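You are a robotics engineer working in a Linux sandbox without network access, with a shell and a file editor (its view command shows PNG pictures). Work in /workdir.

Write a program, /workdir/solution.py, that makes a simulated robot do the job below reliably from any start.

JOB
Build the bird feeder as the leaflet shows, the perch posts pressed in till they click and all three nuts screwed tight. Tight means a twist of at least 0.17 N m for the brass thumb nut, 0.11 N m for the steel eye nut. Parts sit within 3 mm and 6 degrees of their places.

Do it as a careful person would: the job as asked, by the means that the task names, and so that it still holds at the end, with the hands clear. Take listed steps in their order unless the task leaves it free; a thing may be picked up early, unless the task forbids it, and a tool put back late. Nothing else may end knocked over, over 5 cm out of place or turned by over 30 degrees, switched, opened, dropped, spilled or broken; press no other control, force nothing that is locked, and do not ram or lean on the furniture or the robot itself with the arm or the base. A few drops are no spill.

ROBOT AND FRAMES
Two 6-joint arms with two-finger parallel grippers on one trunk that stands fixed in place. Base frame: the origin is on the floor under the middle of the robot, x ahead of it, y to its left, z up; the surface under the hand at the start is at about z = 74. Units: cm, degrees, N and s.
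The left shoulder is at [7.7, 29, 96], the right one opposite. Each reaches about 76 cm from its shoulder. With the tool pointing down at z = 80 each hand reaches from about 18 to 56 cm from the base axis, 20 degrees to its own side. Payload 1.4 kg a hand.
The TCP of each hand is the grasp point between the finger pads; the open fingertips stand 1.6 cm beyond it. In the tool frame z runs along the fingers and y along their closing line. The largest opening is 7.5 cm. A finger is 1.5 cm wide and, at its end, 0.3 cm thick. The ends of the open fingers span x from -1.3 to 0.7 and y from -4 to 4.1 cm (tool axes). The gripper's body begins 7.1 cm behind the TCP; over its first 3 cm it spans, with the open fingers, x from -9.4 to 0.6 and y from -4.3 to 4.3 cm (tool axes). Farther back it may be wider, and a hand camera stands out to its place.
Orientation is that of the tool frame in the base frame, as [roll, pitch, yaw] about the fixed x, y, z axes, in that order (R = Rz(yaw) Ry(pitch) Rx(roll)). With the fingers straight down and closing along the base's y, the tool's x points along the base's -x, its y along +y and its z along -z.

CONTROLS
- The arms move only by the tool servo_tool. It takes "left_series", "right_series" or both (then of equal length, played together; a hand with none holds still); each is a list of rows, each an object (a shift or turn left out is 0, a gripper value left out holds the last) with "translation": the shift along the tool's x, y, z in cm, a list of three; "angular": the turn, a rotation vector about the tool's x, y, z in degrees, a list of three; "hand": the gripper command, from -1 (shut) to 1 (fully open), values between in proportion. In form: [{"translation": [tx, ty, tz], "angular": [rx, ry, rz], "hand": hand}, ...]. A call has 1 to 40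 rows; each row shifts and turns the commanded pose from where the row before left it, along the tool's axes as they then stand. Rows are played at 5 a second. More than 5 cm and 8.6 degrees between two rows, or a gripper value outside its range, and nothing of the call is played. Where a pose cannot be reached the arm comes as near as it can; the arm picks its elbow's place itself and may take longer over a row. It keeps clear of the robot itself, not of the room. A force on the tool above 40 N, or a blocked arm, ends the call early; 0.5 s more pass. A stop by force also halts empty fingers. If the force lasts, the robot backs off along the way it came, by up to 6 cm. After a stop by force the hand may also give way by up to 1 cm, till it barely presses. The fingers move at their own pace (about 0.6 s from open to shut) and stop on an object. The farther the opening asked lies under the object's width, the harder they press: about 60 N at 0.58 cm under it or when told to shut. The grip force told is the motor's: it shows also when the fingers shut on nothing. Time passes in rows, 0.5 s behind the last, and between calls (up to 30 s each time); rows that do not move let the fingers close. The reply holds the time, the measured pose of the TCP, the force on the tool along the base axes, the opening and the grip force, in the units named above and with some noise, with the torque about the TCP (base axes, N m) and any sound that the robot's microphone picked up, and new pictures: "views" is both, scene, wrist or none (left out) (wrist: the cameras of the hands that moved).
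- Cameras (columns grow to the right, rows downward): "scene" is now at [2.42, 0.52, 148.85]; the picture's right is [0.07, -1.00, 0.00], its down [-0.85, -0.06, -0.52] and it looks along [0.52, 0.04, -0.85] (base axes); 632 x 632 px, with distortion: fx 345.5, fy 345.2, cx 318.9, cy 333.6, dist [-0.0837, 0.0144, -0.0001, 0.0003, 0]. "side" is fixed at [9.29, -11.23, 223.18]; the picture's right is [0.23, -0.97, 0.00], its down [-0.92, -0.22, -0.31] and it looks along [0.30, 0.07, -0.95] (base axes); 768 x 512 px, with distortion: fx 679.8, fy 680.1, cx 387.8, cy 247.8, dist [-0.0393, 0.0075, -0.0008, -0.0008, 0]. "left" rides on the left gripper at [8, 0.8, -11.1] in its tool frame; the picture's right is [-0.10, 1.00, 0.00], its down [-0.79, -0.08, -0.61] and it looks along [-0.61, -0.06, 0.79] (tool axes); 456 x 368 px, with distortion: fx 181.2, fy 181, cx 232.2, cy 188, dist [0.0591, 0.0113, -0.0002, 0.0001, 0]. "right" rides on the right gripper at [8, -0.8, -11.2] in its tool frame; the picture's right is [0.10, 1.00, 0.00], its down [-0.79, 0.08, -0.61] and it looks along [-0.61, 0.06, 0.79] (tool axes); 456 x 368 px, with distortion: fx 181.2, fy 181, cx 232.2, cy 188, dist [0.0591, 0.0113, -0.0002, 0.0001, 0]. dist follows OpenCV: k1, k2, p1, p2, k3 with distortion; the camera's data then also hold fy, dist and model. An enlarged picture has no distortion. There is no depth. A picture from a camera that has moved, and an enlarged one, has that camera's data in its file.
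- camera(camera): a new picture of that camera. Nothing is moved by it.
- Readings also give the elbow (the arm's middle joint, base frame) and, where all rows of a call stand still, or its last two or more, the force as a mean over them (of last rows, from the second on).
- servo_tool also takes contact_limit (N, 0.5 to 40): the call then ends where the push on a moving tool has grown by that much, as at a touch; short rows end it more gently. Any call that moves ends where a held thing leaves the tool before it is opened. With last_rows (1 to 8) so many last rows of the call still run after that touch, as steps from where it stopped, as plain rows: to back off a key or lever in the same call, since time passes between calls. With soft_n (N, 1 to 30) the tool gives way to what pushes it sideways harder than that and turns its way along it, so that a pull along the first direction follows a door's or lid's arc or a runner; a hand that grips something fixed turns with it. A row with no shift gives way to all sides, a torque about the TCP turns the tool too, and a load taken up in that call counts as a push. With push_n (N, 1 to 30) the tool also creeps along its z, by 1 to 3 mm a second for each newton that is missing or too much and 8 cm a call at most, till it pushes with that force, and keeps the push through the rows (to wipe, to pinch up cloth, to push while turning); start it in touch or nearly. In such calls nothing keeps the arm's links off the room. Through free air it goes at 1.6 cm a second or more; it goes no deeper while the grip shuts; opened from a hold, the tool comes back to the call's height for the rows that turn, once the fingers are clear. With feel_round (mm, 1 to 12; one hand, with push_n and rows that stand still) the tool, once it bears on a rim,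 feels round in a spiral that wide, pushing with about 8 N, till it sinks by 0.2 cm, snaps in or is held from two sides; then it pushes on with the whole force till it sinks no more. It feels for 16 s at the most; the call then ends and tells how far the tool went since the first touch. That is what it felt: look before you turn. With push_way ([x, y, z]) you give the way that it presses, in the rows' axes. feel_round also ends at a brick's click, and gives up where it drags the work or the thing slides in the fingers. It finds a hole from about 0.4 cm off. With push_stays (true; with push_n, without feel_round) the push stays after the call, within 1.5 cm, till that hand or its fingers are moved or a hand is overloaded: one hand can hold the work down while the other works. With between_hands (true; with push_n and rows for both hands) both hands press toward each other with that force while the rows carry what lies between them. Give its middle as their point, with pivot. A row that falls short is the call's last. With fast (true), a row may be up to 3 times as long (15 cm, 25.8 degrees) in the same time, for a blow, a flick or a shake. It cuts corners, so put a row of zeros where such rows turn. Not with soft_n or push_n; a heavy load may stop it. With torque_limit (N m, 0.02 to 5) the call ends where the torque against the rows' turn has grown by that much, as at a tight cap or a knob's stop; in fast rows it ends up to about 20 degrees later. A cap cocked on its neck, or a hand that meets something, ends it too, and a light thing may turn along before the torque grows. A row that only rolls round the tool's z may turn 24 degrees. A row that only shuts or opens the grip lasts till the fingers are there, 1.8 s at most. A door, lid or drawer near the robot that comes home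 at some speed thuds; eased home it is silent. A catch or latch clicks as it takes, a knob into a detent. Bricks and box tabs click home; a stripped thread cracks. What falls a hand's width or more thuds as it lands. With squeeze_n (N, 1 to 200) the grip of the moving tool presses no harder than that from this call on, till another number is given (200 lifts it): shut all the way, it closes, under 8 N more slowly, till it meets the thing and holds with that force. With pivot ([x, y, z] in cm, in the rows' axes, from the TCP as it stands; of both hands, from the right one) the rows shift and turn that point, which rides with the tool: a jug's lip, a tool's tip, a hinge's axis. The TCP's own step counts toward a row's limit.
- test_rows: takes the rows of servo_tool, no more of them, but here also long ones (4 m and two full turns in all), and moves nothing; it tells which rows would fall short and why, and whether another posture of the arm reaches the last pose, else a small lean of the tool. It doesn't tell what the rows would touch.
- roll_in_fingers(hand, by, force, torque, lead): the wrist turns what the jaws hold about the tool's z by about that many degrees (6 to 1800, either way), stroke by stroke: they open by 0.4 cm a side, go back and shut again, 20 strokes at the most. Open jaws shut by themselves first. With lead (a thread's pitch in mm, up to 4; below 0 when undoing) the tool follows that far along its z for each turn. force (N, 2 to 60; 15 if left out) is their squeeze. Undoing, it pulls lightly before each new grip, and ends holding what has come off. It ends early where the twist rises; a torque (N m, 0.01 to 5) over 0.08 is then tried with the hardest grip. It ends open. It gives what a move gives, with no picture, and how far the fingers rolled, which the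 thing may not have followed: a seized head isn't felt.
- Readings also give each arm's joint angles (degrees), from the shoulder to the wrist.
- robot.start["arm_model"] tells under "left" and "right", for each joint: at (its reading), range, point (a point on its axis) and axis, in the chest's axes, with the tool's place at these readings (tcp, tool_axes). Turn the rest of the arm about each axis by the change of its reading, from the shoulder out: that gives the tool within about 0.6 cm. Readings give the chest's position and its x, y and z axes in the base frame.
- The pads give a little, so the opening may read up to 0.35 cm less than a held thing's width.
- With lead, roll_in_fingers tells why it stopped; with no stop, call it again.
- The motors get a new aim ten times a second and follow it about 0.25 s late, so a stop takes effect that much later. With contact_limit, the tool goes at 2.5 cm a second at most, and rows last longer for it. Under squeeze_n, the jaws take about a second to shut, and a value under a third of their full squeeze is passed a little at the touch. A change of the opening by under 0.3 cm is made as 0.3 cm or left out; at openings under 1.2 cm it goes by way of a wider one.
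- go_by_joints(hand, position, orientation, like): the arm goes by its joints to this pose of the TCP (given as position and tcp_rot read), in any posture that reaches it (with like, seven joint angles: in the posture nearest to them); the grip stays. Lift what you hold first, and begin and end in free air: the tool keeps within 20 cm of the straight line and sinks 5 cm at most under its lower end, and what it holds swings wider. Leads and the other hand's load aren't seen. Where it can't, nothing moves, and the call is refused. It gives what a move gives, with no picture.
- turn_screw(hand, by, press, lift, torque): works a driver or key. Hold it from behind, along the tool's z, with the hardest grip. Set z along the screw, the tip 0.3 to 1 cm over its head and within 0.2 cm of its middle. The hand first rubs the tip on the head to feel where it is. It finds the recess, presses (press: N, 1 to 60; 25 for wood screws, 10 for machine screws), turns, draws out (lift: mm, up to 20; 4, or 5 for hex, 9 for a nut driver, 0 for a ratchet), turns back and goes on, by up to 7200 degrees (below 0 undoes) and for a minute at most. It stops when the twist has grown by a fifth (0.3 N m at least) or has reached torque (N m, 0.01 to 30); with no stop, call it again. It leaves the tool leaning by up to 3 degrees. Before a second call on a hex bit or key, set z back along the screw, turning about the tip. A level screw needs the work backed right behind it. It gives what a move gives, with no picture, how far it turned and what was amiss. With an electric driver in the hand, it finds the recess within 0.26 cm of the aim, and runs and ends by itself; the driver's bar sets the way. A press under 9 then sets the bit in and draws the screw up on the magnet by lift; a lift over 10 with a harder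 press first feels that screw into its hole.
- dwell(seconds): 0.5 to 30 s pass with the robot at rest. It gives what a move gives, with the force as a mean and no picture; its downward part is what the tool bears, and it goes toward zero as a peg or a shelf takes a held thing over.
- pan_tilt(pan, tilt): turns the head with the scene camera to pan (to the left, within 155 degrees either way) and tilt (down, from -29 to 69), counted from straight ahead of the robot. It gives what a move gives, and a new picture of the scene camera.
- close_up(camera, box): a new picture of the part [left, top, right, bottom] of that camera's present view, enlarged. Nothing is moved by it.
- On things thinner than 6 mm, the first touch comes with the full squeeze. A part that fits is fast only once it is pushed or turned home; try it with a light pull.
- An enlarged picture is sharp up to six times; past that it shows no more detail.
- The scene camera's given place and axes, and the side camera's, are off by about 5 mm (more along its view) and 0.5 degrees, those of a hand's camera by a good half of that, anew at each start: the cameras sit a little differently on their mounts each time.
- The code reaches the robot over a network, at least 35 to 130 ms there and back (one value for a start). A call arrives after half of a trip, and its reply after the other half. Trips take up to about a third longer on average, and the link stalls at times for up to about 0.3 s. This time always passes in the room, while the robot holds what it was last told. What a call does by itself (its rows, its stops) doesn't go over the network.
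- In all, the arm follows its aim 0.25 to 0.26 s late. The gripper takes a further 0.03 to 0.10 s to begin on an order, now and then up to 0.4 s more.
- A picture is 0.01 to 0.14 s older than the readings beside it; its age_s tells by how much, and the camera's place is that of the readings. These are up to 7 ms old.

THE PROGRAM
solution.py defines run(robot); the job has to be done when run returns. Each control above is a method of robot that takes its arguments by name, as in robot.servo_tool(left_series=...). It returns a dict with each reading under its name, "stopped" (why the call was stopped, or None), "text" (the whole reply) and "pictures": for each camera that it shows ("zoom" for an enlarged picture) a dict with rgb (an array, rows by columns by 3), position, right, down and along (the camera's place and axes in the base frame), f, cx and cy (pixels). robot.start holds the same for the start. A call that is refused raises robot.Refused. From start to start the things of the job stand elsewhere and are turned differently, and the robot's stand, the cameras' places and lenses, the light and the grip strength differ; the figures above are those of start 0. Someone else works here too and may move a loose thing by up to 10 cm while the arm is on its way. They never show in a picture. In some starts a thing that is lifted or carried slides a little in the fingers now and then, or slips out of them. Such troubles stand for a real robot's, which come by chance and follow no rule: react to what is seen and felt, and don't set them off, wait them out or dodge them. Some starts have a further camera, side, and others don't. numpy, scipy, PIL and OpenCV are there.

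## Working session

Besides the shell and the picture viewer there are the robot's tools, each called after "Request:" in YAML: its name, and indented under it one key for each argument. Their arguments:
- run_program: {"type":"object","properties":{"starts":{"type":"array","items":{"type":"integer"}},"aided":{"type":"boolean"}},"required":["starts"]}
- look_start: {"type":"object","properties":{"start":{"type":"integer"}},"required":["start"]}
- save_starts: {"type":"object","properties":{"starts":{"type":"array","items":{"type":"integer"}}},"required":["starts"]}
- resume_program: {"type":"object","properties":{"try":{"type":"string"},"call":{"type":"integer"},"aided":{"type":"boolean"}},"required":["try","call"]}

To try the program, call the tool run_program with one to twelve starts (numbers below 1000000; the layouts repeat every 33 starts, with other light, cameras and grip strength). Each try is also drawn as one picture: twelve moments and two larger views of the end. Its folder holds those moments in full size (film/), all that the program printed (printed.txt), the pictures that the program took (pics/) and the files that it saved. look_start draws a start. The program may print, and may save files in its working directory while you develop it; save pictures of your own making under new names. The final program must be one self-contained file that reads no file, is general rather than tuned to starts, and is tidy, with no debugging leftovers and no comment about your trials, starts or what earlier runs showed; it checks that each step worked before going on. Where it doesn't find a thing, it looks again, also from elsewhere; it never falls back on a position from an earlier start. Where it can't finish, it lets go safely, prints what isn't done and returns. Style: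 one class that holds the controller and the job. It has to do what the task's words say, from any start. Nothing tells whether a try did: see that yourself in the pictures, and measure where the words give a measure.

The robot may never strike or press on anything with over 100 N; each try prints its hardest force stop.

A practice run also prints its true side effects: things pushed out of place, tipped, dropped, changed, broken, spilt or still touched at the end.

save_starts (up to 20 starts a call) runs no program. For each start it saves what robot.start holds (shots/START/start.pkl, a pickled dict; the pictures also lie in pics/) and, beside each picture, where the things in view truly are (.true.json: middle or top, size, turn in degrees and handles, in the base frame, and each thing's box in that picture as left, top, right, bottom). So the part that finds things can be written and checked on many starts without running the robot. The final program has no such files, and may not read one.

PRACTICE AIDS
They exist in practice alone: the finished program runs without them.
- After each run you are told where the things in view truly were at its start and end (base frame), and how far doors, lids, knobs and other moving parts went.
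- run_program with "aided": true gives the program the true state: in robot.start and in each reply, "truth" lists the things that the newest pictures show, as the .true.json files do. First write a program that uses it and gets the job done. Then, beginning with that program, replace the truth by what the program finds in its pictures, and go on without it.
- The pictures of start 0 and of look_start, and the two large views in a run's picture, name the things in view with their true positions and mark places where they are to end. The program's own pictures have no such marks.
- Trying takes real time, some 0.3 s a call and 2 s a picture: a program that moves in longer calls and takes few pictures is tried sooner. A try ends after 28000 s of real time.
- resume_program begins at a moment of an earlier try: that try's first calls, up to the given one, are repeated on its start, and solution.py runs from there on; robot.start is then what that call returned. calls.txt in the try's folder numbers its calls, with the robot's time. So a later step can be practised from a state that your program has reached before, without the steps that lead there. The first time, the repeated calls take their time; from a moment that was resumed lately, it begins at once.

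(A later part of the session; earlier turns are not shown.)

```bash
cd /workdir; cat src/35_search.py src/37_watch.py
```

```text
    # ------------------------------------------------------------ finding things

    def learn_table(self, picture):
        """Notes how the table looks to a camera."""
        on_table = np.zeros(picture['rgb'].shape[:2], np.uint8)
        blot(on_table, picture, apply(inv(self.pose(self.eye(picture['camera']))), box((28, 66), (-48, 48), (TABLE,))), 1)
        seen = tones(picture)[on_table > 0][::7]
        seen = seen[seen[:, 0] > np.percentile(seen[:, 0], 85) - 0.5]
        tone = np.median(seen, 0)
        for _ in range(4):
            tone = np.median(seen[np.argsort(np.abs(seen - tone)[:, 1:].sum(1))[:len(seen) // 2]], 0)
        self.table_tone[picture['camera']] = tone

    def learn_extent(self, picture):
        """Notes the usable part of the table: what the things span, and what is seen to be bare in front of them."""
        outline = np.vstack([self.footprint(n, self.pose(n)) for n in self.things])
        ahead = np.arange(max(outline[..., 0].min(), 20), 18, -1.0)
        uv = pixels(picture, apply(inv(self.pose('scene')), box(ahead, range(-36, 37, 4), (TABLE,))))
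        off = sample(tones(picture), uv.reshape(len(ahead), -1, 2)) - self.table_tone['scene']
        bare = (np.abs(off) < [0.35, 0.1, 0.06]).all(2).mean(1) > 0.8
        edge = ahead[np.argmin(np.r_[bare[:-1], False])] + 2
        front = np.float32([[[edge, -36]], [[edge, 36]]])[:2 * (edge < ahead[0])]
        self.table = cv2.convexHull(np.vstack([outline, front]))

    def unexplained(self, picture, things):
        """A mask of what the robot and some known things do not hide."""
        view = inv(self.pose(self.eye(picture['camera'])))
        mask = np.ones(picture['rgb'].shape[:2], np.uint8)
        blot(mask, picture, apply(view, PLATE), 0, 4)
        for name in things:
            T = view @ self.pose(name)
            for piece in self.shape(name)['pieces']:
                blot(mask, picture, apply(T, piece), 0, 1 + 0.3 * picture['f'] / max(T[2, 3], 10))
        for h in SIDE:
            F = self.true_links(h)
            bodies = [apply(F[link], corners) for link, corners, _ in ARM_PIECES[h] + [(6, CARRIAGE, None)] if h != picture['camera']]
            for s in (1, -1):
                bodies.append(apply(F[6] @ shift(0, s * self.width[h] / 2, 0), FINGER_CORNERS * [1, s, 1]))
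            for corners in bodies:
                blot(mask, picture, apply(view, corners), 0, 4 + 0.015 * picture['f'] * (picture['camera'] == 'scene'))
        return mask > 0

    def search(self, picture, names, any_way_up=False, on_floor=False):
        """Looks in a picture for those of the named things whose place is not known: on the table, or
        else on the feeder's floor."""
        camera, view = picture['camera'], self.pose(self.eye(picture['camera']))
        relative = tones(picture) - self.table_tone[camera]
        striking = standing_out(picture, picture['f'] / (1.2 * (view[2, 3] - TABLE)))
        in_area = np.zeros(relative.shape[:2], np.uint8)
        blot(in_area, picture, apply(inv(view), apply(self.pose('floor'), SHAPES['floor']['corners']) if on_floor else AREA), 1)
        likes, matches = {}, {}
        for name in [n for n in names if n not in self.things]:
            shape, colour = self.shape(name), self.shape(name)['colour']
            if colour not in likes:
                likes[colour] = likeness(relative, colour) * (striking if colour in ('steel', 'paper') else 1)
            like, free = likes[colour], self.unexplained(picture, [n for n in self.things if n != 'floor' or not on_floor])
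            places = [T for T in self.slots(name) if name == 'rack' or
                      sample(like, pixels(picture, apply(inv(view) @ T, shape['edges'][None, :, :3]))).mean() > 0.1]
            if any(self.confirm(name, camera, [T], 0.25, 1.5, 0.4) for T in places) or (kind(name) == 'pane' and not any_way_up):
                continue
            ways = rests(name)[:None if any_way_up or kind(name) == 'post' else 1]
            if on_floor:
                ways = [shift(0, 0, SHAPES['floor']['size'][2]) @ T for T in ways]
            elif kind(name) == 'end' and not any_way_up:
                ways = [shift(0, 0, HOLLOW['rack']) @ T for T in ways]
            keys = []
            for area, window in patches(free & (in_area > 0) & (like > 0.4), 3)[:10]:
                scale = picture['f'] / apply(inv(view), ground(picture, view, (window[:2] + window[2:]) / 2, TABLE))[2]
                if area > 0.05 * np.prod(np.sort(shape['size'])[1:]) * scale ** 2:
                    key = (kind(name),) + tuple(window)
                    if key not in matches:
                        matches[key] = match_shape(picture, view, shape, ways, window, like, free)
                    keys += [key] if matches[key] and matches[key][0][0] > 0.45 else []
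            for key in sorted(keys, key=lambda key: 0.2 * self.times_missed(name, matches[key][0][1]) - matches[key][0][0])[:3]:
                poses, best = [], matches[key][0][0]
                for score, T in matches.pop(key):
                    if score > best - 0.15 and all(self.differ(T, other) for other in poses):
                        poses.append(T)
                matches[key] = []
                if self.confirm(name, camera, poses[:4], 0.25 + 0.02 * shape['size'].max(), 4, 0.66 - 0.3 * best):
                    break

    def times_missed(self, name, T):
        """How often a thing of this kind has turned out not to be near a pose."""
        return sum(sort == kind(name) and np.linalg.norm(middle - apply(T, self.shape(name)['middle'])) < 3 for sort, middle in self.mirages)

    def differ(self, A, B):
        far, turned = apart(A, B)
        return far > 0.8 or turned > 20

    def slots(self, name):
        """Free places in the rack or holder where a thing may stand."""
        if name == 'rack':
            return [self.pose(n) @ inv(SLOTS['end'][0]) for n in self.things if kind(n) == 'end']
        stand = STANDS.get(kind(name))
        places = [self.pose(stand) @ T for T in SLOTS[kind(name)]] if stand in self.things else []
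        return [T for T in places if not self.taken(name, T)]

    def taken(self, name, T):
        """Whether a known thing already is where another would be at T."""
        middle = apply(T, self.shape(name)['middle'])
        for other in self.things:
            planes = moved_solids(self.pose(other), self.shape(other)['solids'], 0.25 * (other not in HOLLOW))
            if np.linalg.norm(apply(self.pose(other), self.shape(other)['middle']) - middle) < 1.5 or (planes @ [*middle, 1]).max(1).min() < 0:
                return True
        return False

    def settle_in_stands(self):
        """Ties what stands in a slot to its rack or holder."""
        for name in self.things:
            stand = STANDS.get(kind(name))
            if stand in self.things and self.parent[name] is None:
                for slot in SLOTS[kind(name)]:
                    T = self.nearest_alike(name, self.pose(stand) @ slot, self.pose(name))
                    far, turned = apart(T, self.pose(name))
                    if far < 1.5 and turned < 10:
                        self.loosen(name, spread((0, 0, 0.3), 1))
                        self.attach(name, stand)
                        self.measure(name, stand, inv(self.pose(stand)) @ T, spread((0.15, 0.15, 0.03), 1.5))

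    def nearest_alike(self, name, T, near):
        """Of the poses in which a thing looks as it does at T, the one nearest to another."""
        R = T[:3, :3].T @ near[:3, :3]
        yaw = heading((R[0, 0] + R[1, 1], R[1, 0] - R[0, 1]))
        span = self.shape(name)['headings']
        return T @ turn(2, yaw if kind(name) in ROUND else span * round(yaw / span))

    def confirm(self, name, camera, poses, place, yaw, needed):
        """Takes a close look at some poses that a thing may have, and enters the best if it fits."""
        shape = self.shape(name)
        picture = self.zoom(camera, apply(poses[0], shape['corners']), 1.5)
        if picture is None:
            return False
        fits = [self.fit(picture, name, T, level_spread(T, shape['middle'], place, yaw)) for T in poses]
        scores = [f['score'] + 0.15 * (f['colour'] - 0.6) - 0.3 * (1 - f['part']) ** 2 for f in fits]
        best = int(np.argmax(scores))
        found = fits[best]
        self.note('confirm', name, np.round(scores, 2), 'needs %.2f colour %.2f part %.2f' % (needed, found['colour'], found['part']))
        if scores[best] < max(needed, 0.38) or found['part'] < 0.25 or found['colour'] < 0.15 - 0.09 * (found['score'] > 0.65) \
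                or self.taken(name, self.pose(self.eye(camera)) @ found['pose']):
            return False
        self.enter(name, poses[best], level_spread(poses[best], shape['middle'], 2, 15))
        self.things.append(name)
        self.accept(picture, name, found)
        self.settle_in_stands()
        for k, u in enumerate((7.4, -7.4) if name == 'floor' and 'rod 1' not in self.things else ()):
            self.things.append(f'rod {k + 1}')
            self.seated(f'rod {k + 1}', shift(u, 0, 0), spread((0.02, 0.02, 0.03), 0.05))
        return True

    def seated(self, name, place, play):
        self.seat[name] = place
        self.enter(name, place, play, 'floor')

    def survey(self):
        """One sharp picture of the whole work area from the head."""
        tiles = [self.zoom('scene', box(x, y, (TABLE,))) for x in ((16, 46), (46, 88)) for y in ((-58, -20), (-20, 20), (20, 58))]
        return mosaic(self.zoom('scene', np.vstack([AREA, [[92, 0, 102]]])), tiles)

    def forget(self, name):
        self.things.remove(name)
        self.mirages.append((kind(name), apply(self.pose(name), self.shape(name)['middle'])))
        self.seat.pop(name, None)
        self.fast.discard(name)
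        self.enter(name, self.pose(name), spread(1, 1))

    def take_stock(self):
        """Parks the arms, checks from the head that things are where they were, and looks for the others."""
        for hand in SIDE:
            self.park(hand)
        picture = self.survey()
        for name in [n for n in self.things if kind(n) not in ('rod', 'leaflet') and self.parent[n] not in SIDE]:
            if name in HOLLOW:
                self.follow(name)
            elif self.refit(picture, name) is False and self.inspect('scene', name) is False:
                self.forget(name)
        self.search_thoroughly(picture, THINGS)
        self.note('survey', picture)

    def search_thoroughly(self, picture, names):
        """Searches for things as they are laid out, and for those that were lost also as they may have fallen."""
        self.search(picture, names)
        for on_floor in (False, True):
            lost = [n for n in names if n in self.value and n not in self.things]
            if lost and 'floor' in self.things:
                self.search(picture, lost, True, on_floor)

    def table_points(self):
        """Points just over the bare table, and which of them the head cannot see well."""
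        P = box(range(17, 82, 2), range(-54, 55, 2), (TABLE + 0.7,))
        for name in [n for n in self.things if self.parent[n] is None]:
            P = P[gaps_between(P[:, None, :2], self.footprint(name, self.pose(name))[:, 0]) > 0.7]
        view = inv(self.pose('scene'))
        solids = [moved_solids(view @ self.pose(n), self.shape(n)['solids'], 0.4) for n in self.things if self.parent[n] not in SIDE]
        return P, hidden(apply(view, P), np.concatenate(solids + [moved_solids(view, PLATE_SOLID, 1.0)]))

    def viewpoints(self, points):
        """Postures for a look with a hand's camera, as (hand, joint readings, which of some points it sees)."""
        obstacles, found = self.obstacles(), []
        for hand, s in SIDE.items():
            T = np.array([shift(6, 30 * s, z) @ turn(2, -s * swing) @ shift(out) @ turn(1, 180 - lean) @ turn(2, roll)
                          for z, swing, out, lean, roll in itertools.product(
                              (96, 104), range(-30, 81, 15), (24, 34, 44, 54, 62), (0, 25, 50), (0, 70, -70))])
            T = T[joint_room(self.angles_for(hand, T)) > 5]
            for tool in T[np.minimum(*self.clearances(hand, T, 7.5, obstacles)) > 2.5] if not self.held(hand) else []:
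                view = inv(tool @ self.value[hand + ' eye'])
                P = apply(view, points)
                seen = (np.abs(P[:, 0]) < 0.9 * P[:, 2]) & (np.abs(P[:, 1] + 0.25 * P[:, 2]) < 0.55 * P[:, 2])
                seen &= np.linalg.norm(P, axis=1) < 40
                if seen.any():
                    solids = [moved_solids(view, np.array([o[2] for o in obstacles]), 0.3), moved_solids(view @ tool, gripper_solids(7.5), 0.3)]
                    seen[seen] = ~hidden(P[seen], np.concatenate(solids))
                    found.append((hand, self.angles_for(hand, tool), seen))
        return found

    def hunt(self, names):
        """Looks for one of some things: from the head, then with the hands, first where the head cannot see."""
        self.take_stock()
        points, blind = self.table_points()
        worth, views = np.where(blind, 1, 0.03), []
        for _ in range(14):
            if any(n in self.things for n in names):
                return
            views = views or self.viewpoints(points)
            hand, q, seen = max(views, key=lambda view: worth[view[2]].sum())
            self.park(OTHER[hand])
            self.go(hand, q, 7.5)
            self.look_around(hand)
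            best = points[seen & (worth >= 0.5 * worth[seen].max())]
            for side in (best[best[:, 1] <= np.median(best[:, 1])], best[best[:, 1] > np.median(best[:, 1])]):
                picture = self.zoom(hand, side, 4)
                if picture is not None:
                    self.search_thoroughly(picture, THINGS)
                    self.note('hunted', picture)
            worth[seen] *= 0.01
        raise Trouble(f'no {kind(names[0])} is to be seen')

    # ------------------------------------------------------------ keeping track of things

    def refit(self, picture, name, keen=False):
        """Brings a thing's pose up to date from a picture.  The head also seeks round about for a loose
        thing that fits badly; with `keen`, any camera does for any thing.  True if it was seen, False if it
        is not there, None if the picture cannot tell."""
        found, slack, widened = self.fit(picture, name), self.slack(name), 0
        roams = (keen or (picture['camera'] == 'scene' and self.parent[name] is None)) and not self.edge_on(picture, name)
        for scale, count, score in ((1, 25, 0.55), (12, 60, 0.65)) if roams else ():
            if found['count'] >= 8 and (found['score'] < 0.72 or (keen and scale == 1)):
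                wider = self.fit(picture, name, extra=scale * slack)
                if wider['score'] > max(found['score'] + 0.06, score) and wider['count'] >= count:
                    found, widened = wider, scale
        self.note('fit', name, picture, found)
        if found['count'] < 20 or found['part'] < 0.08:
            return None
        if found['score'] < 0.38:
            return False if found['part'] > 0.4 else None
        if found['score'] < 0.4 + 0.01 * min(found['odd'], 35) + 0.15 * (kind(name) in ('pane', 'rod')):
            return None
        if name not in SIDE and (widened or found['odd'] > 20):
            self.loosen(name, max(widened, 0.1) * slack)
        if picture['camera'] in SIDE and found['odd'] > 20 and self.parent.get(name) not in SIDE:
            self.loosen(picture['camera'] + ' local', spread(0.1, 0.15))
        self.accept(picture, name, found)
        return True

    def slack(self, name):
        """How far a thing may slide unnoticed: on the table, in the fingers, or in its seat."""
        if name in SIDE or kind(name) == 'rod':
            return np.zeros((6, 6))
        if self.parent[name] in SIDE:
            A = adjoint(inv(self.value[name]) @ shift(0, 0, 0.5))
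            return A @ spread((0.4, 0.03, 0.4), (1, 8, 1)) @ A.T
        if self.parent[name]:
            return spread(0.15, 1.5)
        return level_spread(self.pose(name), self.shape(name)['middle'], 0.6, 40 / self.shape(name)['size'].max(), 0.01, 0.05)

    def inspect(self, camera, name, also=(), margin=1.2):
        """Takes a close look at a thing, and at some others beside it."""
        picture = self.zoom(camera, apply(self.pose(name), self.shape(name)['corners']), margin)
        if picture is None:
            return None
        for other in also:
            self.refit(picture, other)
        return self.refit(picture, name, True)

    def follow(self, name):
        """Keeps track of the floor or the rack from the head, however far it has been shifted."""
        T, shape = self.pose(name), self.shape(name)
        self.loosen(name, level_spread(T, shape['middle'], 0.03, 0.1, 0, 0))
        if self.inspect('scene', name, margin=2.5) is not False:
            return
        picture, fits = self.zoom('scene', apply(T, shape['corners']), 11), []
        for way in box(*[np.arange(-10.5, 11, 3.5)] * 2, (0,)):
            self.value[name] = shift(*way) @ T
            fits.append(self.fit(picture, name, extra=level_spread(T, shape['middle'], 1.8, 8)))
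        self.value[name] = T
        found = max(fits, key=lambda f: f['score'] * (f['part'] > 0.2))
        if found['score'] < 0.55:
            raise Trouble(f'the {name} is not to be seen')
        self.loosen(name, level_spread(T, shape['middle'], 10, 20, 0.01, 0.05))
        self.accept(picture, name, found)
        raise Trouble(f'the {name} has been moved')

    def look_around(self, hand):
        """Tells where a hand is from all that its camera sees."""
        eye = hand + ' eye'
        picture = self.zoom(hand, apply(self.pose(eye), box((-9, 9), (-8, 3), (10,))), 0)
        if hand not in self.table_tone:
            self.learn_table(picture)
        standing = {n: T for n, T in self.in_view(picture).items() if not self.carrier(n)}
        floor, at_hand = inv(self.pose(eye)) @ self.pose('floor'), adjoint(inv(self.pose('floor')) @ self.pose(hand))
        for scale in (2, 10) if standing else ():
            shape = scenery([(inv(floor) @ T, self.shape(n)) for n, T in standing.items()])
            cov = scale * (self.doubt('floor', eye) + at_hand @ spread(0.1, 0.2) @ at_hand.T)
            found = fit_pose(picture, shape, floor, cov, self.screens(picture, *standing), self.rng)
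            self.note('around', picture, shape, found, apart(floor, found['pose']))
            if found['score'] > 0.5 and found['count'] > 25:
                self.loosen(hand + ' local', spread(0.1, 0.15) * (found['odd'] > 5))
                self.accept(picture, 'floor', found, at_hand @ spread(0.1, 0.25) @ at_hand.T)
                break
        if 'floor' in standing:
            self.refit(picture, 'floor')

    def learn_fingers(self, hand):
        """Finds how the hand's camera sits, from the open fingers in its picture."""
        picture = self.zoom(hand, apply(self.pose(hand), box((-3, 1), (-5.5, 5.5), (-3, 1.6))), 0.5)
        return self.refit(picture, hand)
```

```bash
cd /workdir; cat src/40_plan.py src/45_choose.py
```

```text
    # ------------------------------------------------------------ keeping clear

    def obstacles(self, skip=(), arm=None):
        """Convex solids in the room, each with the low and high corner of a box round it."""
        found = [(corners.min(0), corners.max(0), hull(corners)) for corners in ROBOT_BOXES]
        for name in self.things:
            if name not in skip:
                found += self.solids_at(name, self.pose(name))
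        for k, corners in ARM_BOXES if arm else []:
            F = self.true_links(arm)[k]
            found.append((apply(F, corners).min(0) - 1, apply(F, corners).max(0) + 1, moved_solids(F, hull(corners), 1)))
        return found

    def solids_at(self, name, T):
        corners = apply(T, self.shape(name)['bounds'])
        return list(zip(corners.min(1), corners.max(1), moved_solids(T, self.shape(name)['solids'])))

    def clearances(self, hand, T, width, obstacles, load=None):
        """The least gaps, up to 3 cm, at many tool poses: of the fingers with their load (points in the
        tool frame), and of the rest of the arm."""
        base = self.value[hand + ' base']
        F = [base @ f for f in links(hand, np.nan_to_num(joint_angles(hand, inv(base) @ T)))]
        half = np.reshape(width, (-1, 1)) / 2
        fingers = carried(T, FINGER_BALLS, half * np.sign(FINGER_BALLS[:, 1]))
        near = gaps(fingers, FINGER_BALLS[:, 3], obstacles)
        if load is not None:
            near = np.minimum(near, gaps(carried(T, load), np.zeros(len(load)), obstacles))
        body = [carried(T, CARRIAGE_BALLS, np.maximum(half - 1.6, 0) * CARRIAGE_BALLS[:, 1] / 3.2), carried(T, MOTOR_BALLS[hand])]
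        P = np.concatenate(body + [carried(F[k], B) for k, B in ARM_BALLS.items()], 1)
        radii = np.concatenate([CARRIAGE_BALLS, MOTOR_BALLS[hand], *ARM_BALLS.values()])[:, 3]
        count = len(CARRIAGE_BALLS) + len(MOTOR_BALLS[hand])
        own = (P[:, :count] - F[1][:, None, :3, 3]) @ F[1][:, :3, :3]
        own[..., 2] -= np.clip(own[..., 2], 0, 26.4)
        to_upper_arm = (np.linalg.norm(own, axis=2) - radii[:count]).min(1) - 5.4
        return near, np.minimum(gaps(P, radii, obstacles), to_upper_arm)

    def tools_at(self, hand, Q):
        """True tool poses for many sets of readings, with the present sag."""
        return self.value[hand + ' base'] @ links(hand, Q + self.joint_errors(hand, self.angles[hand]))[-1]

    def route(self, hand, start, goal, width, obstacles, load=None, margin=1.5):
        """Joint readings to pass on a free way between two postures, or None."""
        def gap(Q):
            return np.minimum(*self.clearances(hand, self.tools_at(hand, Q), width, obstacles, load))

        ends = np.array([start, goal])
        tight, places = gap(ends), self.tools_at(hand, ends)[:, :3, 3]

        def free_part(a, b):
            """How far along the way from a to b it is free."""
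            Q = np.linspace(a, b, 2 + int(np.abs((b - a) * SWEEP).sum() / 1.5))
            away = np.linalg.norm(self.tools_at(hand, Q)[:, None, :3, 3] - places, axis=2)
            needed = np.minimum(margin, (tight - 0.15 + 0.15 * away).min(1))
            cramped = (joint_room(Q) < min(2, joint_room(ends).min() - 0.1)) | (wrist_reach(Q) < min(12, wrist_reach(ends).min() - 0.1))
            blocked = np.flatnonzero(cramped | (gap(Q) < needed))
            return 1.0 if not len(blocked) else max(0, blocked[0] - 2) / (len(Q) - 1)

        if free_part(start, goal) == 1:
            return [goal]
        trees = [[(start, None)], [(goal, None)]]
        for k in range(300):
            aim = start + (goal - start) * self.rng.random() + self.rng.normal(0, 8 + k / 4, 6) * [1, 1, 1, 1, 0.7, 1]
            aim += [0, -12, -4, 8, 0, 0]
            tips = []
            for tree in trees[::1 if k % 2 else -1]:
                near = min(tree, key=lambda node: np.abs((node[0] - aim) * SWEEP).sum())
                part = free_part(near[0], aim)
                if part == 0:
                    break
                aim = near[0] + part * (aim - near[0])
                tree.append((aim, near))
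                tips.append(tree[-1])
            if len(tips) == 2 and part == 1:
                first, second = (list(branch(tip)) for tip in tips[::1 if k % 2 else -1])
                return shortened(first[::-1] + second[1:], lambda a, b: free_part(a, b) == 1, self.rng)[1:]
        return None

    # ------------------------------------------------------------ choosing hand, grip and place

    def reach_cost(self, hand, T, lifts):
        """How awkward many tool poses are, with the same ones raised; infinite out of reach."""
        room = np.min([joint_room(self.angles_for(hand, shift(0, 0, z) @ T)) for z in lifts], 0)
        return np.where(room > 3, np.maximum(14 - room, 0) ** 2 / 60 + 1.6 * (1 + T[..., 2, 2]), np.inf)

    def crowding_cost(self, hand, T, widths, obstacles, lifts):
        """How tight it is at many tool poses and above them; infinite where the arm has no room."""
        cost = np.zeros(len(T))
        for z in lifts:
            i = np.flatnonzero(cost < np.inf)
            if len(i):
                fingers, body = self.clearances(hand, shift(0, 0, z) @ T[i], widths[i], obstacles)
                tight = np.maximum(1.6 - body, 0) ** 2 + 4 * np.maximum(0.13 - fingers, 0)
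                cost[i] = np.where((fingers > 0.04) & (body > 0.35), np.maximum(cost[i], tight), np.inf)
        return cost

    def stances(self, hand, T, widths, obstacles, lifts, extra=0.0):
        """Tool poses to choose from, a row for each grasp.  Their crowding is worked out only when needed."""
        return dict(hand=hand, poses=T, widths=np.broadcast_to(widths, T.shape[:2]), obstacles=obstacles, lifts=lifts,
                    cost=self.reach_cost(hand, T, (0, lifts[-1])) + extra, checked=np.zeros(T.shape[:2], bool))

    def cheapest(self, costs, stages, limit=np.inf):
        """The least cost, under a limit, of a grasp with one of its stances at each stage; gives it with
        the grasp's row and the stances' columns, or None."""
        while len(costs):
            total = costs + sum(stage['cost'].min(1) for stage in stages)
            best = np.argsort(total)[:min(60, np.count_nonzero(total < limit))]
            if not len(best):
                break
            columns = [stage['cost'][best].argmin(1) for stage in stages]
            for stage, column in zip(stages, columns):
                fresh = ~stage['checked'][best, column]
                if fresh[0]:
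                    i = best[fresh], column[fresh]
                    stage['cost'][i] += self.crowding_cost(stage['hand'], stage['poses'][i], stage['widths'][i],
                                                           stage['obstacles'], stage['lifts'])
                    stage['checked'][i] = True
                    break
            else:
                return total[best[0]], best[0], [column[0] for column in columns]
        return None

    def free_places(self, name):
        """The places on the floor that a part of this kind may still go to."""
        taken = [self.seat[n] for n in self.seat if kind(n) == kind(name)]
        return [T for T in PLACES[kind(name)].poses if all(apart(T, other)[0] > 1 for other in taken)]

    def fitting_goal(self, name):
        """The poses in which a part may be put into the feeder."""
        _, keep_above, rises, _ = PLACES[kind(name)]
        tips = [shift(0, 0, 0.17) @ turn(0, a) for a in (5, -5)] if name == 'wedge' else [np.eye(4)]
        turns = alike('thumb' if kind(name) in NUTS else name)
        poses = np.concatenate([self.pose('floor') @ T @ tip @ turns for T in self.free_places(name) for tip in tips])
        return dict(fits=True, poses=poses, plane=(UP, keep_above), extra=0.0,
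                    lifts=(0, 1.5, max(4, rises[0] / 2), max(4, rises[0] + 1.5)))

    def leaving(self, name, hand, G, widths, goal):
        """The stances in which a hand may let go of a part at a goal."""
        T = goal['poses'][None] @ G[:, None]
        extra = goal['extra'] + (6 if goal['fits'] else 1) * np.maximum(T[..., 2, :3] @ SIGHT + 0.68, 0)
        if goal['fits'] and kind(name) in NUTS:    # the first stroke has to be made with the same grip
            stroke = 15 * run_lengths((joint_room(self.angles_for(hand, T)) > 4).reshape(len(G), -1, 24)).reshape(extra.shape)
            lean = np.arccos(np.clip(-T[..., 2, 2], -1, 1)) / DEG
            extra += np.where((stroke > 120) & (lean < 27), 0.01 * np.maximum(210 - stroke, 0) + 0.04 * lean, np.inf)
        return self.stances(hand, T, np.maximum(widths + 0.45, 1.25)[:, None], self.obstacles([name]), goal['lifts'], extra)

    def placing_cost(self, name):
        """The least cost of putting a part into the feeder, however it has to lie for that."""
        goal = self.fitting_goal(name)
        G, widths, costs = map(np.concatenate, zip(*[grasps(name, [ground_under(T, 0), goal['plane']]) for T in rests(name)[:1 + (name == 'eye')]]))
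        options = [self.cheapest(costs, [self.leaving(name, hand, G, widths, goal)]) for hand in SIDE]
        return min([option[0] for option in options if option], default=np.inf)

    def best_move(self, name, source, goal, slant=False, limit=np.inf):
        """The best way to take a part from a pose to a goal, or None.  The goal keeps what holds for all
        sources of one attitude."""
        attitude = tuple(np.round(source[2, :3], 1))
        if attitude not in goal:
            G, widths, costs = grasps(name, [ground_under(source), goal['plane']])
            costs = costs + 0.5 * self.setbacks * self.rng.random(len(G))
            goal[attitude] = G, widths, costs, [self.leaving(name, hand, G, widths, goal) for hand in SIDE if len(G)]
        G, widths, costs, ends = goal[attitude]
        best = None
        for end in ends:
            usable = np.flatnonzero(costs + end['cost'].min(1) < limit)
            if not len(usable):
                continue
            T, openings, extra = self.approaches(name, source, G[usable], widths[usable], slant)
            start = self.stances(end['hand'], T, openings, end['obstacles'] + self.solids_at(name, source), (0, 1.5, 4), extra)
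            some = dict(end, **{key: end[key][usable] for key in ('poses', 'widths', 'cost', 'checked')})
            found = self.cheapest(costs[usable], [start, some], limit)
            end['cost'][usable], end['checked'][usable] = some['cost'], some['checked']
            if found:
                limit, g, (s, t) = found
                best = dict(name=name, hand=end['hand'], cost=limit, grasp=G[usable[g]], width=widths[usable[g]], goal=goal,
                            reach=inv(source) @ T[g, s], opening=openings[g, s], target=goal['poses'][t])
        return best

    def best_hold(self, name, choices, obstacles, slant=False, way=None):
        """The best of some grasps (poses, widths, costs) to take hold of a thing where it is, and perhaps
        to drag it some way; or None."""
        G, widths, costs = choices
        source, best = self.pose(name), None
        T, openings, extra = self.approaches(name, source, G, widths, slant)
        costs, each = (costs[:, None] + extra).ravel() + 0.5 * self.setbacks * self.rng.random(extra.size), T.shape[1]
        T, openings = T.reshape(-1, 1, 4, 4), openings.reshape(-1, 1)
        for hand in SIDE if len(G) else ():
            stages = [self.stances(hand, T, openings, obstacles, (0, 1.5, 4))]
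            if way is not None:
                stages.append(self.stances(hand, shift(*way) @ T, openings, self.obstacles(self.group(name)), (0, 4)))
            found = self.cheapest(costs, stages, best['cost'] if best else np.inf)
            if found:
                cost, k, _ = found
                best = dict(name=name, hand=hand, cost=cost, grasp=G[k // each], width=widths[k // each],
                            reach=inv(source) @ T[k, 0], opening=openings[k, 0])
        return best

    def group(self, name):
        """A thing with all that it stands in and all that stands in that."""
        root = self.parent[name] or name
        return [n for n in self.things if root in (n, self.parent[n])]

    def approaches(self, name, source, G, widths, slant):
        """Tool poses that lead to some grasps of a thing, square to them or, with `slant`, also askew."""
        skews, tips = [0], [0]
        if slant and (self.parent[name] or name in STANDS.values() or name == 'floor'):
            tips = [0, 3, -3, 6, -6]
        elif slant:
            skews, tips = [0] if kind(name) in ('cup', 'thumb') else [0, 15, -15, 30, -30, 45, -45], [0, 8, -8, 15, -15, 24, -24]
        top = apply(source, self.shape(name)['corners'])[:, 2].max()
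        return slanted(source @ G, widths, top - 0.5 * (kind(name) in ('post', 'eye')) - 0.2, skews, tips)

    def footprint(self, name, T):
        return cv2.convexHull(apply(T, self.shape(name)['corners'])[:, :2].astype(np.float32))

    def room_map(self, skip, lanes=(), blind=True):
        """For each square centimetre (x, y + 100), how far it lies from things, lanes, the head's
        blind spots and the table's rim."""
        free = np.zeros((120, 200), np.uint8)
        cv2.fillConvexPoly(free, np.round(self.table[..., ::-1] + [100, 0]).astype(np.int32), 1)
        free = cv2.dilate(free, np.ones((3, 3), np.uint8))
        points, unseen = self.table_points()
        x, y = points[unseen & blind, :2].astype(int).T
        free[x, y + 100] = 0
        for outline in [self.footprint(n, self.pose(n)) for n in self.things if n not in skip] + list(lanes):
            cv2.fillConvexPoly(free, np.round(outline[..., ::-1] + [100, 0]).astype(np.int32), 0)
        return cv2.distanceTransform(free, cv2.DIST_L2, 5) - 0.5

    def room_at(self, room, name, T):
        x, y = np.round(apply(T, self.shape(name)['edges'][::3, :3])[:, :2] + [0, 100]).astype(int).T
        return room[np.clip(x, 0, 119), np.clip(y, 0, 199)].min()

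    def free_spots(self, room, name, count):
        """Well spread places on the table with room round them, those within easy reach first."""
        grid = np.array(list(itertools.product(range(25, 70), range(-48, 49))))
        spare = room[grid[:, 0], grid[:, 1] + 100] - min(self.shape(name)['size'][:2]) / 2
        far = np.hypot(grid[:, 0] - 6, np.abs(grid[:, 1]) - 30)
        spots = []
        for k in np.argsort(0.05 * np.linalg.norm(grid - [30, 0], axis=1) + 0.3 * np.maximum(far - 46, 0) - np.minimum(spare, 4)):
            if spare[k] > 1 and len(spots) < count and all(np.linalg.norm(grid[k] - p) > 7 for p in spots):
                spots.append(grid[k])
        return spots

    def table_goal(self, name, rest, onward, lanes=()):
        """Free poses on the table for a part; with `onward`, each with the cost of taking it on into the feeder."""
        room, fitting, poses, extra = self.room_map([name], lanes), onward and self.fitting_goal(name), [], []
        standing = tilt(rest) < 5
        for (x, y), yaw in itertools.product(self.free_spots(room, name, 14), range(0, self.shape(name)['headings'] if standing else 360, 20)):
            T = shift(x, y, TABLE) @ turn(2, yaw) @ rest
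            spare = self.room_at(room, name, T)
            if spare > 1:
                move = onward and self.best_move(name, T, fitting, limit=min(extra, default=5) + 3)
                poses += list(T @ alike(name)) if standing else [T]
                far = np.hypot(x - 6, abs(y) - 30)
                cost = move['cost'] if move else 9 + 0.3 * max(far - 42, 0) + 0.3 * max(3 - spare, 0)
                extra += [cost] * (len(poses) - len(extra))
        return self.resting_goal(poses or [shift(999, 0, TABLE) @ rest], extra or [0])

    def resting_goal(self, poses, extra):
        return dict(fits=False, poses=np.array(poses), extra=np.array(extra), lifts=(0, 1.5, 4), plane=ground_under(poses[0]))

    def move_to(self, name, goal, limit=np.inf):
        """The best way to take a part from where it is to a goal, askew only if that helps much."""
        move = self.best_move(name, self.pose(name), goal, False, limit)
        if not move or (goal['fits'] and move['cost'] > 4):
            move = self.best_move(name, self.pose(name), goal, True, move['cost'] if move else limit) or move
        return move

    def plan(self, name):
        """The best next move for a part: into the feeder, or to a place from where that can be done."""
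        move = self.move_to(name, self.fitting_goal(name), 9)
        if (not move or move['cost'] > 5) and kind(name) != 'pane' and self.can_take(name):
            for rest in rests(name)[1::-1] if name == 'eye' else rests(name)[:1]:
                move = self.move_to(name, self.table_goal(name, rest, True), move['cost'] - 1.5 if move else np.inf) or move
        return move

    def can_take(self, name, skip=(), more=()):
        """The best hold on a part where it lies, with some things left out and some obstacles added."""
        choices = grasps(name, [ground_under(self.pose(name))])
        return self.best_hold(name, choices, self.obstacles(skip) + list(more), True)
```

```bash
cd /workdir; cat src/50_move.py src/70_job.py
```

```text
    # ------------------------------------------------------------ travelling

    def go(self, hand, goal, opening=None):
        """Takes an arm through free air to some joint readings."""
        self.anchor(hand)
        name = self.held(hand)
        load = None if name is None else apply(self.value[name], self.shape(name)['edges'][::3, :3])
        skip = [n for n in self.things if name and name in (n, self.parent[n])]
        obstacles, width = self.obstacles(skip, OTHER[hand]), max(self.width[hand], opening or 0)
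        for margin in (2.8, 2.2, 1.6, 1.2, 0.8):
            passing = self.route(hand, self.angles[hand], goal, width, obstacles, load, margin)
            if passing is not None:
                return self.insist(self.play({hand: self.joint_way(hand, passing)}, opening))
        raise Trouble(f'the {hand} arm finds no free way')

    def anchor(self, hand):
        """Rows count from the commanded pose, which a stop shifts unseen; a move by joints sets it anew."""
        if hand in self.adrift:
            self.adrift.discard(hand)
            T = self.reading[hand]
            with contextlib.suppress(Trouble):
                self.call('go_by_joints', hand=hand, position=T[:3, 3].tolist(), like=self.reply[hand + '_joint angles'],
                          orientation=Rotation.from_matrix(T[:3, :3]).as_euler('xyz', degrees=True).tolist())
                self.command[hand] = T

    def insist(self, trouble):
        if trouble:
            raise Trouble(trouble)

    def travel(self, hand, T, opening=None):
        goal = self.angles_for(hand, T)
        if joint_room(goal) < 0:
            raise Trouble(f'the {hand} arm cannot reach a pose')
        self.go(hand, goal, opening)

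    def park(self, hand):
        if np.abs(self.angles[hand] - PARK).max() > 3:
            self.go(hand, PARK)

    def hover(self, hand, T, heights, opening=None):
        """Travels to the first of some heights above a pose that is within reach."""
        height = next((z for z in heights if joint_room(self.angles_for(hand, shift(0, 0, z) @ T)) > 2), heights[-1])
        self.travel(hand, shift(0, 0, height) @ T, opening)

    def grip(self, hand, opening, force=None):
        """Opens or shuts the fingers with the arm at rest."""
        self.play({hand: [self.command[hand]]}, opening, **({} if force is None else dict(squeeze_n=force)))

    def nudge(self, hand, T, length=2.0, gain=1.0, **options):
        """Moves the tool toward the true pose T by adding a share of what is missing to the present command."""
        aim = self.command[hand] @ step(gain * delta(self.reading[hand], self.commanded(hand, T)))
        return self.play({hand: straight(self.command[hand], aim, length, 5)}, **options)

    def slide(self, hand, way, length, **options):
        """Shifts the tool by a vector of the room, in rows of some length."""
        return self.nudge(hand, shift(*way) @ self.pose(hand), length, **options)

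    def lift(self, hand, height=4.0):
        """Raises the tool by some height, or as much of it as the arm can."""
        heights = [z for z in np.linspace(height, 0.5, 12) if joint_room(self.angles_for(hand, shift(0, 0, z) @ self.pose(hand))) > -3]
        if heights:
            self.insist(self.slide(hand, heights[0] * UP, 1.0))

    def home_in(self, hand, goal, tolerance, tries=4):
        """Nudges the tool to the true pose goal() until it is near enough."""
        for _ in range(tries):
            far, turned = apart(self.pose(hand), goal())
            if far + 0.05 * turned < tolerance:
                break
            self.insist(self.nudge(hand, goal(), gain=0.7))

    # ------------------------------------------------------------ handling parts

    def make_sure(self, hand, name, planned):
        """Checks that a thing that a hand is about to take is still near the pose that was planned with."""
        seen = [self.inspect(hand, name)]
        if not seen[0]:
            seen.append(self.inspect('scene', name))
        if False in seen and True not in seen:
            if name not in self.seat and name not in HOLLOW:
                self.forget(name)
            raise Trouble(f'{name} is not where it was')
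        middle = self.shape(name)['middle']
        if np.linalg.norm(apply(self.pose(name), middle) - apply(planned, middle)) > 1.5:
            raise Trouble(f'{name} has been moved')

    def close_on(self, move):
        """Brings the open fingers round a thing, by sight, and shuts them."""
        hand, name, width, planned = move['hand'], move['name'], move['width'], self.pose(move['name'])

        def tool(height=0.0):
            return shift(0, 0, height) @ self.pose(name) @ move['reach']

        self.park(OTHER[hand])
        wider = np.minimum(move['opening'] + np.array([1.2, 0.5, 0]) * (name not in HOLLOW), 7.5)
        fingers, body = self.clearances(hand, np.array([tool()] * 3), wider, self.obstacles())
        self.hover(hand, tool(), (6, 5, 4), wider[np.argmax((fingers > fingers[2] - 0.02) & (body > min(body[2], 1.5) - 0.02))])
        self.look_around(hand)
        self.make_sure(hand, name, planned)
        self.insist(self.glide(hand, tool(1.8)))
        self.make_sure(hand, name, planned)
        self.home_in(hand, lambda: tool(1.8), 0.22, 2)
        free = self.reply[hand + '_force'][2]
        self.insist(self.slide(hand, tool(0.08)[:3, 3] - self.pose(hand)[:3, 3], 0.3))
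        self.inspect(hand, name)
        for _ in range(2):
            if self.reply[hand + '_force'][2] > free + 5:
                self.insist(self.slide(hand, 0.25 * UP, 0.3))
                break
            self.home_in(hand, tool, 0.18, 1)
        self.note('before closing', np.round(delta(self.pose(hand), tool()), 2), self.reply[hand + '_force'])
        for left in (2, 1, 0):
            self.grip(hand, 0, SQUEEZE.get(kind(name), 45))
            self.note('closed', self.width[hand], width)
            if self.width[hand] < width + 0.1 or not left:
                break
            self.grip(hand, self.width[hand] + 0.6)
        if self.width[hand] < 0.55 * width - 0.1:
            raise Trouble(f'the fingers missed {name}')
        self.pinch[hand] = self.width[hand]

    def pick(self, move):
        hand, name = move['hand'], move['name']
        self.close_on(move)
        self.take_hold(hand, name, move['grasp'], apart(move['grasp'], move['reach'])[1], -0.45 < self.width[hand] - move['width'] < 0.1)
        self.lift_out(hand)
        if self.inspect(hand, name) is False and not self.inspect('scene', name):
            raise Trouble(f'{name} sits badly in the fingers')
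        self.note('in hand', np.round(delta(move['grasp'], inv(self.value[name])) * [1, 1, 1, 57, 57, 57], 2))

    def lift_out(self, hand):
        """Raises a hand, so far that what it holds comes clear of any rod or groove."""
        name, height = self.held(hand), 4.0
        for place in PLACES[kind(name)].poses if name and kind(name) in PLACES else ():
            off = (inv(self.pose('floor')) @ self.pose(name) - place)[:3, 3]
            if np.hypot(*off[:2]) < 2:
                height = max(height, PLACES[kind(name)].rises[0] + 1.5 - off[2])
        self.lift(hand, height)

    def take_hold(self, hand, name, grasp, slant, square):
        """Tells the filter that the fingers have shut on a thing, which centres and mostly squares it."""
        self.attach(name, hand)
        A, pitch = adjoint(grasp), (1 if kind(name) == 'thumb' else 5) + slant
        self.loosen(name, A @ spread((0.05 + slant / 60, 0.5, 0.04 + slant / 100), (5 + slant, pitch / 6, 8 + slant)) @ A.T)
        across = [1, 3, 5]

        def linearise():
            held = self.value[name] @ grasp
            return (adjoint(inv(grasp)) @ self.rates(name, hand))[across], delta(held, np.eye(4))[across]

        self.update(*linearise(), (spread(0.03, 0.6) if square else spread(0.2, 20))[across][:, across], 3, linearise)

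    def let_go(self, hand, parent):
        name = self.held(hand)
        self.grip(hand, max(self.width[hand] + 0.5, 1.25))
        self.attach(name, parent)
        self.loosen(name, spread((0.1, 0.1, 0.2), 1.5))

    def destination(self, hand, goal):
        """The best of a goal's poses for a part as it now sits in the fingers, or None."""
        name = self.held(hand)
        raised = dict(goal, poses=shift(0, 0, 0.35) @ goal['poses'])
        found = self.cheapest(np.zeros(1), [self.leaving(name, hand, inv(self.value[name])[None], np.array([self.width[hand]]), raised)])
        return found and goal['poses'][found[2][0]]

    def lay(self, name, rest, near):
        """Tells the filter that a thing lies on the table as in the pose `rest`, close to another pose."""
        middle, R = self.shape(name)['middle'], near[:3, :3] @ rest[:3, :3].T
        T = turn(2, heading((R[0, 0] + R[1, 1], R[1, 0] - R[0, 1]))) @ rest
        T[:2, 3] += (apply(near, middle) - apply(T, middle))[:2]
        self.enter(name, T, level_spread(T, middle, 0.4, 6))

    def put_down(self, hand, T):
        name = self.held(hand)

        def tool(height=0.0):
            return shift(0, 0, height) @ T @ inv(self.value[name])

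        self.hover(hand, tool(), (4, 3, 2))
        self.look_around(hand)
        self.inspect(hand, name)
        self.insist(self.glide(hand, tool(0.5)))
        self.home_in(hand, lambda: tool(0.5), 0.25, 2)
        self.insist(self.slide(hand, (tool(-0.12)[2, 3] - self.pose(hand)[2, 3]) * UP, 0.15))
        self.note('put', np.round(delta(self.pose(name), T), 2), self.reply[hand + '_force'])
        self.let_go(hand, None)
        self.grip(hand, min(self.width[hand] + 0.7, 7.5))
        self.lay(name, T, self.pose(name))
        self.lift(hand)
        self.make_sure(hand, name, self.pose(name))

    def carry_out(self, move):
        self.pick(move)
        target = self.destination(move['hand'], move['goal'])
        if target is None:
            raise Trouble(f'{move["name"]} sits badly in the fingers')
        (self.fit_in if move['goal']['fits'] else self.put_down)(move['hand'], target)

    # ------------------------------------------------------------ the job

    def begin(self):
        """Parks the arms and finds the things from the head."""
        self.insist(self.play({h: self.joint_way(h, [PARK]) for h in SIDE}))
        self.lens['scene'] = self.call('pan_tilt', pan=0, tilt=58)['pictures']['scene']
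        self.enter('scene', camera_pose(self.lens['scene']), spread((0.5, 0.5, 0.9), 0.5))
        for _ in range(3):
            picture = self.survey()
            self.learn_table(picture)
            self.search(picture, THINGS)
            self.note('survey', picture)
            if 'floor' in self.things:
                return self.learn_extent(picture)
        raise Trouble('the floor is not to be seen')

    def learn_hands(self):
        """Lets each hand look at the table, which tells the errors of its readings."""
        for hand, s in SIDE.items():
            self.travel(hand, shift(30, 22 * s, 96) @ turn(2, -25 * s) @ turn(1, 165), 7.5)
            self.look_around(hand)
            self.learn_fingers(hand)
            self.look_around(hand)
            self.park(hand)

    def install(self, sort):
        """Takes one more part of a kind into the feeder, if need be by way of the table."""
        for hand in [h for h in SIDE if self.held(h)]:
            target = self.destination(hand, self.fitting_goal(self.held(hand)))
            if target is None:
                raise Trouble(f'{self.held(hand)} sits badly in the fingers')
            return self.fit_in(hand, target)
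        if not self.loose_parts(sort):
            self.hunt([n for n in THINGS if kind(n) == sort and n not in self.seat])
        names = sorted(self.loose_parts(sort), key=lambda n: (self.parent[n] != 'floor', self.pose(n)[0, 3] * (-1 if sort == 'pane' else 1)))
        self.bring_floor_in_reach(names[0])
        for _ in range(7):
            move = next(filter(None, map(self.plan, names[:1] if sort == 'pane' else names)), None)
            self.note('move', move)
            if not move:
                self.make_way(names[0])
                continue
            self.carry_out(move)
            if move['goal']['fits']:
                return
            names = [move['name']]
        raise Trouble(f'{names[0]} cannot be brought to its place')

    def fasten(self, name):
        if name in self.seat:
            (self.press_post if kind(name) == 'post' else self.tighten)(name)

    def get_clear(self, hand):
        """After a setback: frees a hand from what it touches, and keeps in it only what is safely held."""
        name = self.held(hand)
        if name and self.has_slipped(hand):
            self.forget(name)
        elif name and kind(name) in NUTS and min(self.offsets(name, T)[0] + self.offsets(name, T)[1][0] for T in self.free_places(name)) < 0.8:
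            self.let_go(hand, 'floor')
        if not self.held(hand) and self.reply[hand + '_finger_force'] > 5:
            self.grip(hand, min(self.width[hand] + 1.2, 7.5))
        if np.abs(self.angles[hand] - PARK).max() > 3:
            self.lift_out(hand)

    def recover(self, keep):
        """Puts things in order after a setback.  A part that is held is put down, unless `keep` is its kind."""
        for hand in SIDE:
            self.get_clear(hand)
        self.take_stock()
        for name in filter(None, map(self.held, SIDE)):
            if kind(name) != keep:
                self.set_aside(name)

    def persist(self, task, *arguments, tries=8):
        """Does a task; after each setback it recovers and tries again."""
        for self.setbacks in range(tries):
            try:
                if self.setbacks:
                    again = task == self.install and (self.setbacks % 2 or arguments == ('pane',))
                    self.recover(arguments[0] if again else None)
                task(*arguments)
                self.note('snap', task.__name__, arguments)
                return
            except (Trouble, ArithmeticError, LookupError, ValueError, cv2.error) as trouble:
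                self.note('setback', trouble)
                last = trouble
        raise Trouble(last)

    def attempt(self, task, *arguments):
        """Does a task that the feeder can do without; if it fails, only puts things in order."""
        try:
            self.persist(task, *arguments, tries=4)
        except Trouble as trouble:
            print('Left undone:', trouble)
            self.persist(self.recover, None)

    def assemble(self):
        """Goes through the leaflet's steps, leaving out what is done."""
        for sort in PLACES:
            if self.free_places(sort) and sort in ('post', 'end'):
                self.attempt(self.centre_floor if sort == 'post' else self.fetch_from_behind)
            for _ in range(2 * len(PLACES[sort].poses)):
                for name in [n for n in self.seat if kind(n) == sort and sort in FASTENED and n not in self.fast]:
                    self.persist(self.fasten, name)
                if self.free_places(sort):
                    self.persist(self.install, sort)
            if sort == 'thumb' and 'eye' not in self.fast:    # the second nut may have eased the first
                self.persist(self.fasten, next(n for n in self.seat if kind(n) == sort))

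    def undone(self):
        """What is still missing of the job, in words."""
        missing = [f'{len(self.free_places(sort))} x {sort} not fitted' for sort in PLACES if self.free_places(sort)]
        return missing + [f'{n} not fastened' for n in self.seat if kind(n) in FASTENED and n not in self.fast]

    def wind_up(self):
        """Sets down what is held and takes both hands away, as far as that can be done."""
        for hand in SIDE:
            with contextlib.suppress(Trouble):
                self.get_clear(hand)
                if self.held(hand):
                    self.set_aside(self.held(hand))
            with contextlib.suppress(Trouble):
                self.park(hand)

    def build(self):
        try:
            self.begin()
            self.persist(self.learn_hands)
            for _ in range(2):
                if self.undone():
                    self.assemble()
                    self.persist(self.take_stock)
        except Trouble as trouble:
            print('Stopped:', trouble)
        self.wind_up()
        if self.home:
            with contextlib.suppress(Trouble):
                self.attempt(self.put_back)
            self.wind_up()
        print('Not done: ' + '; '.join(self.undone()) if self.undone() else 'The bird feeder is built.')


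def run(robot):
    FeederBuilder(robot).build()
```

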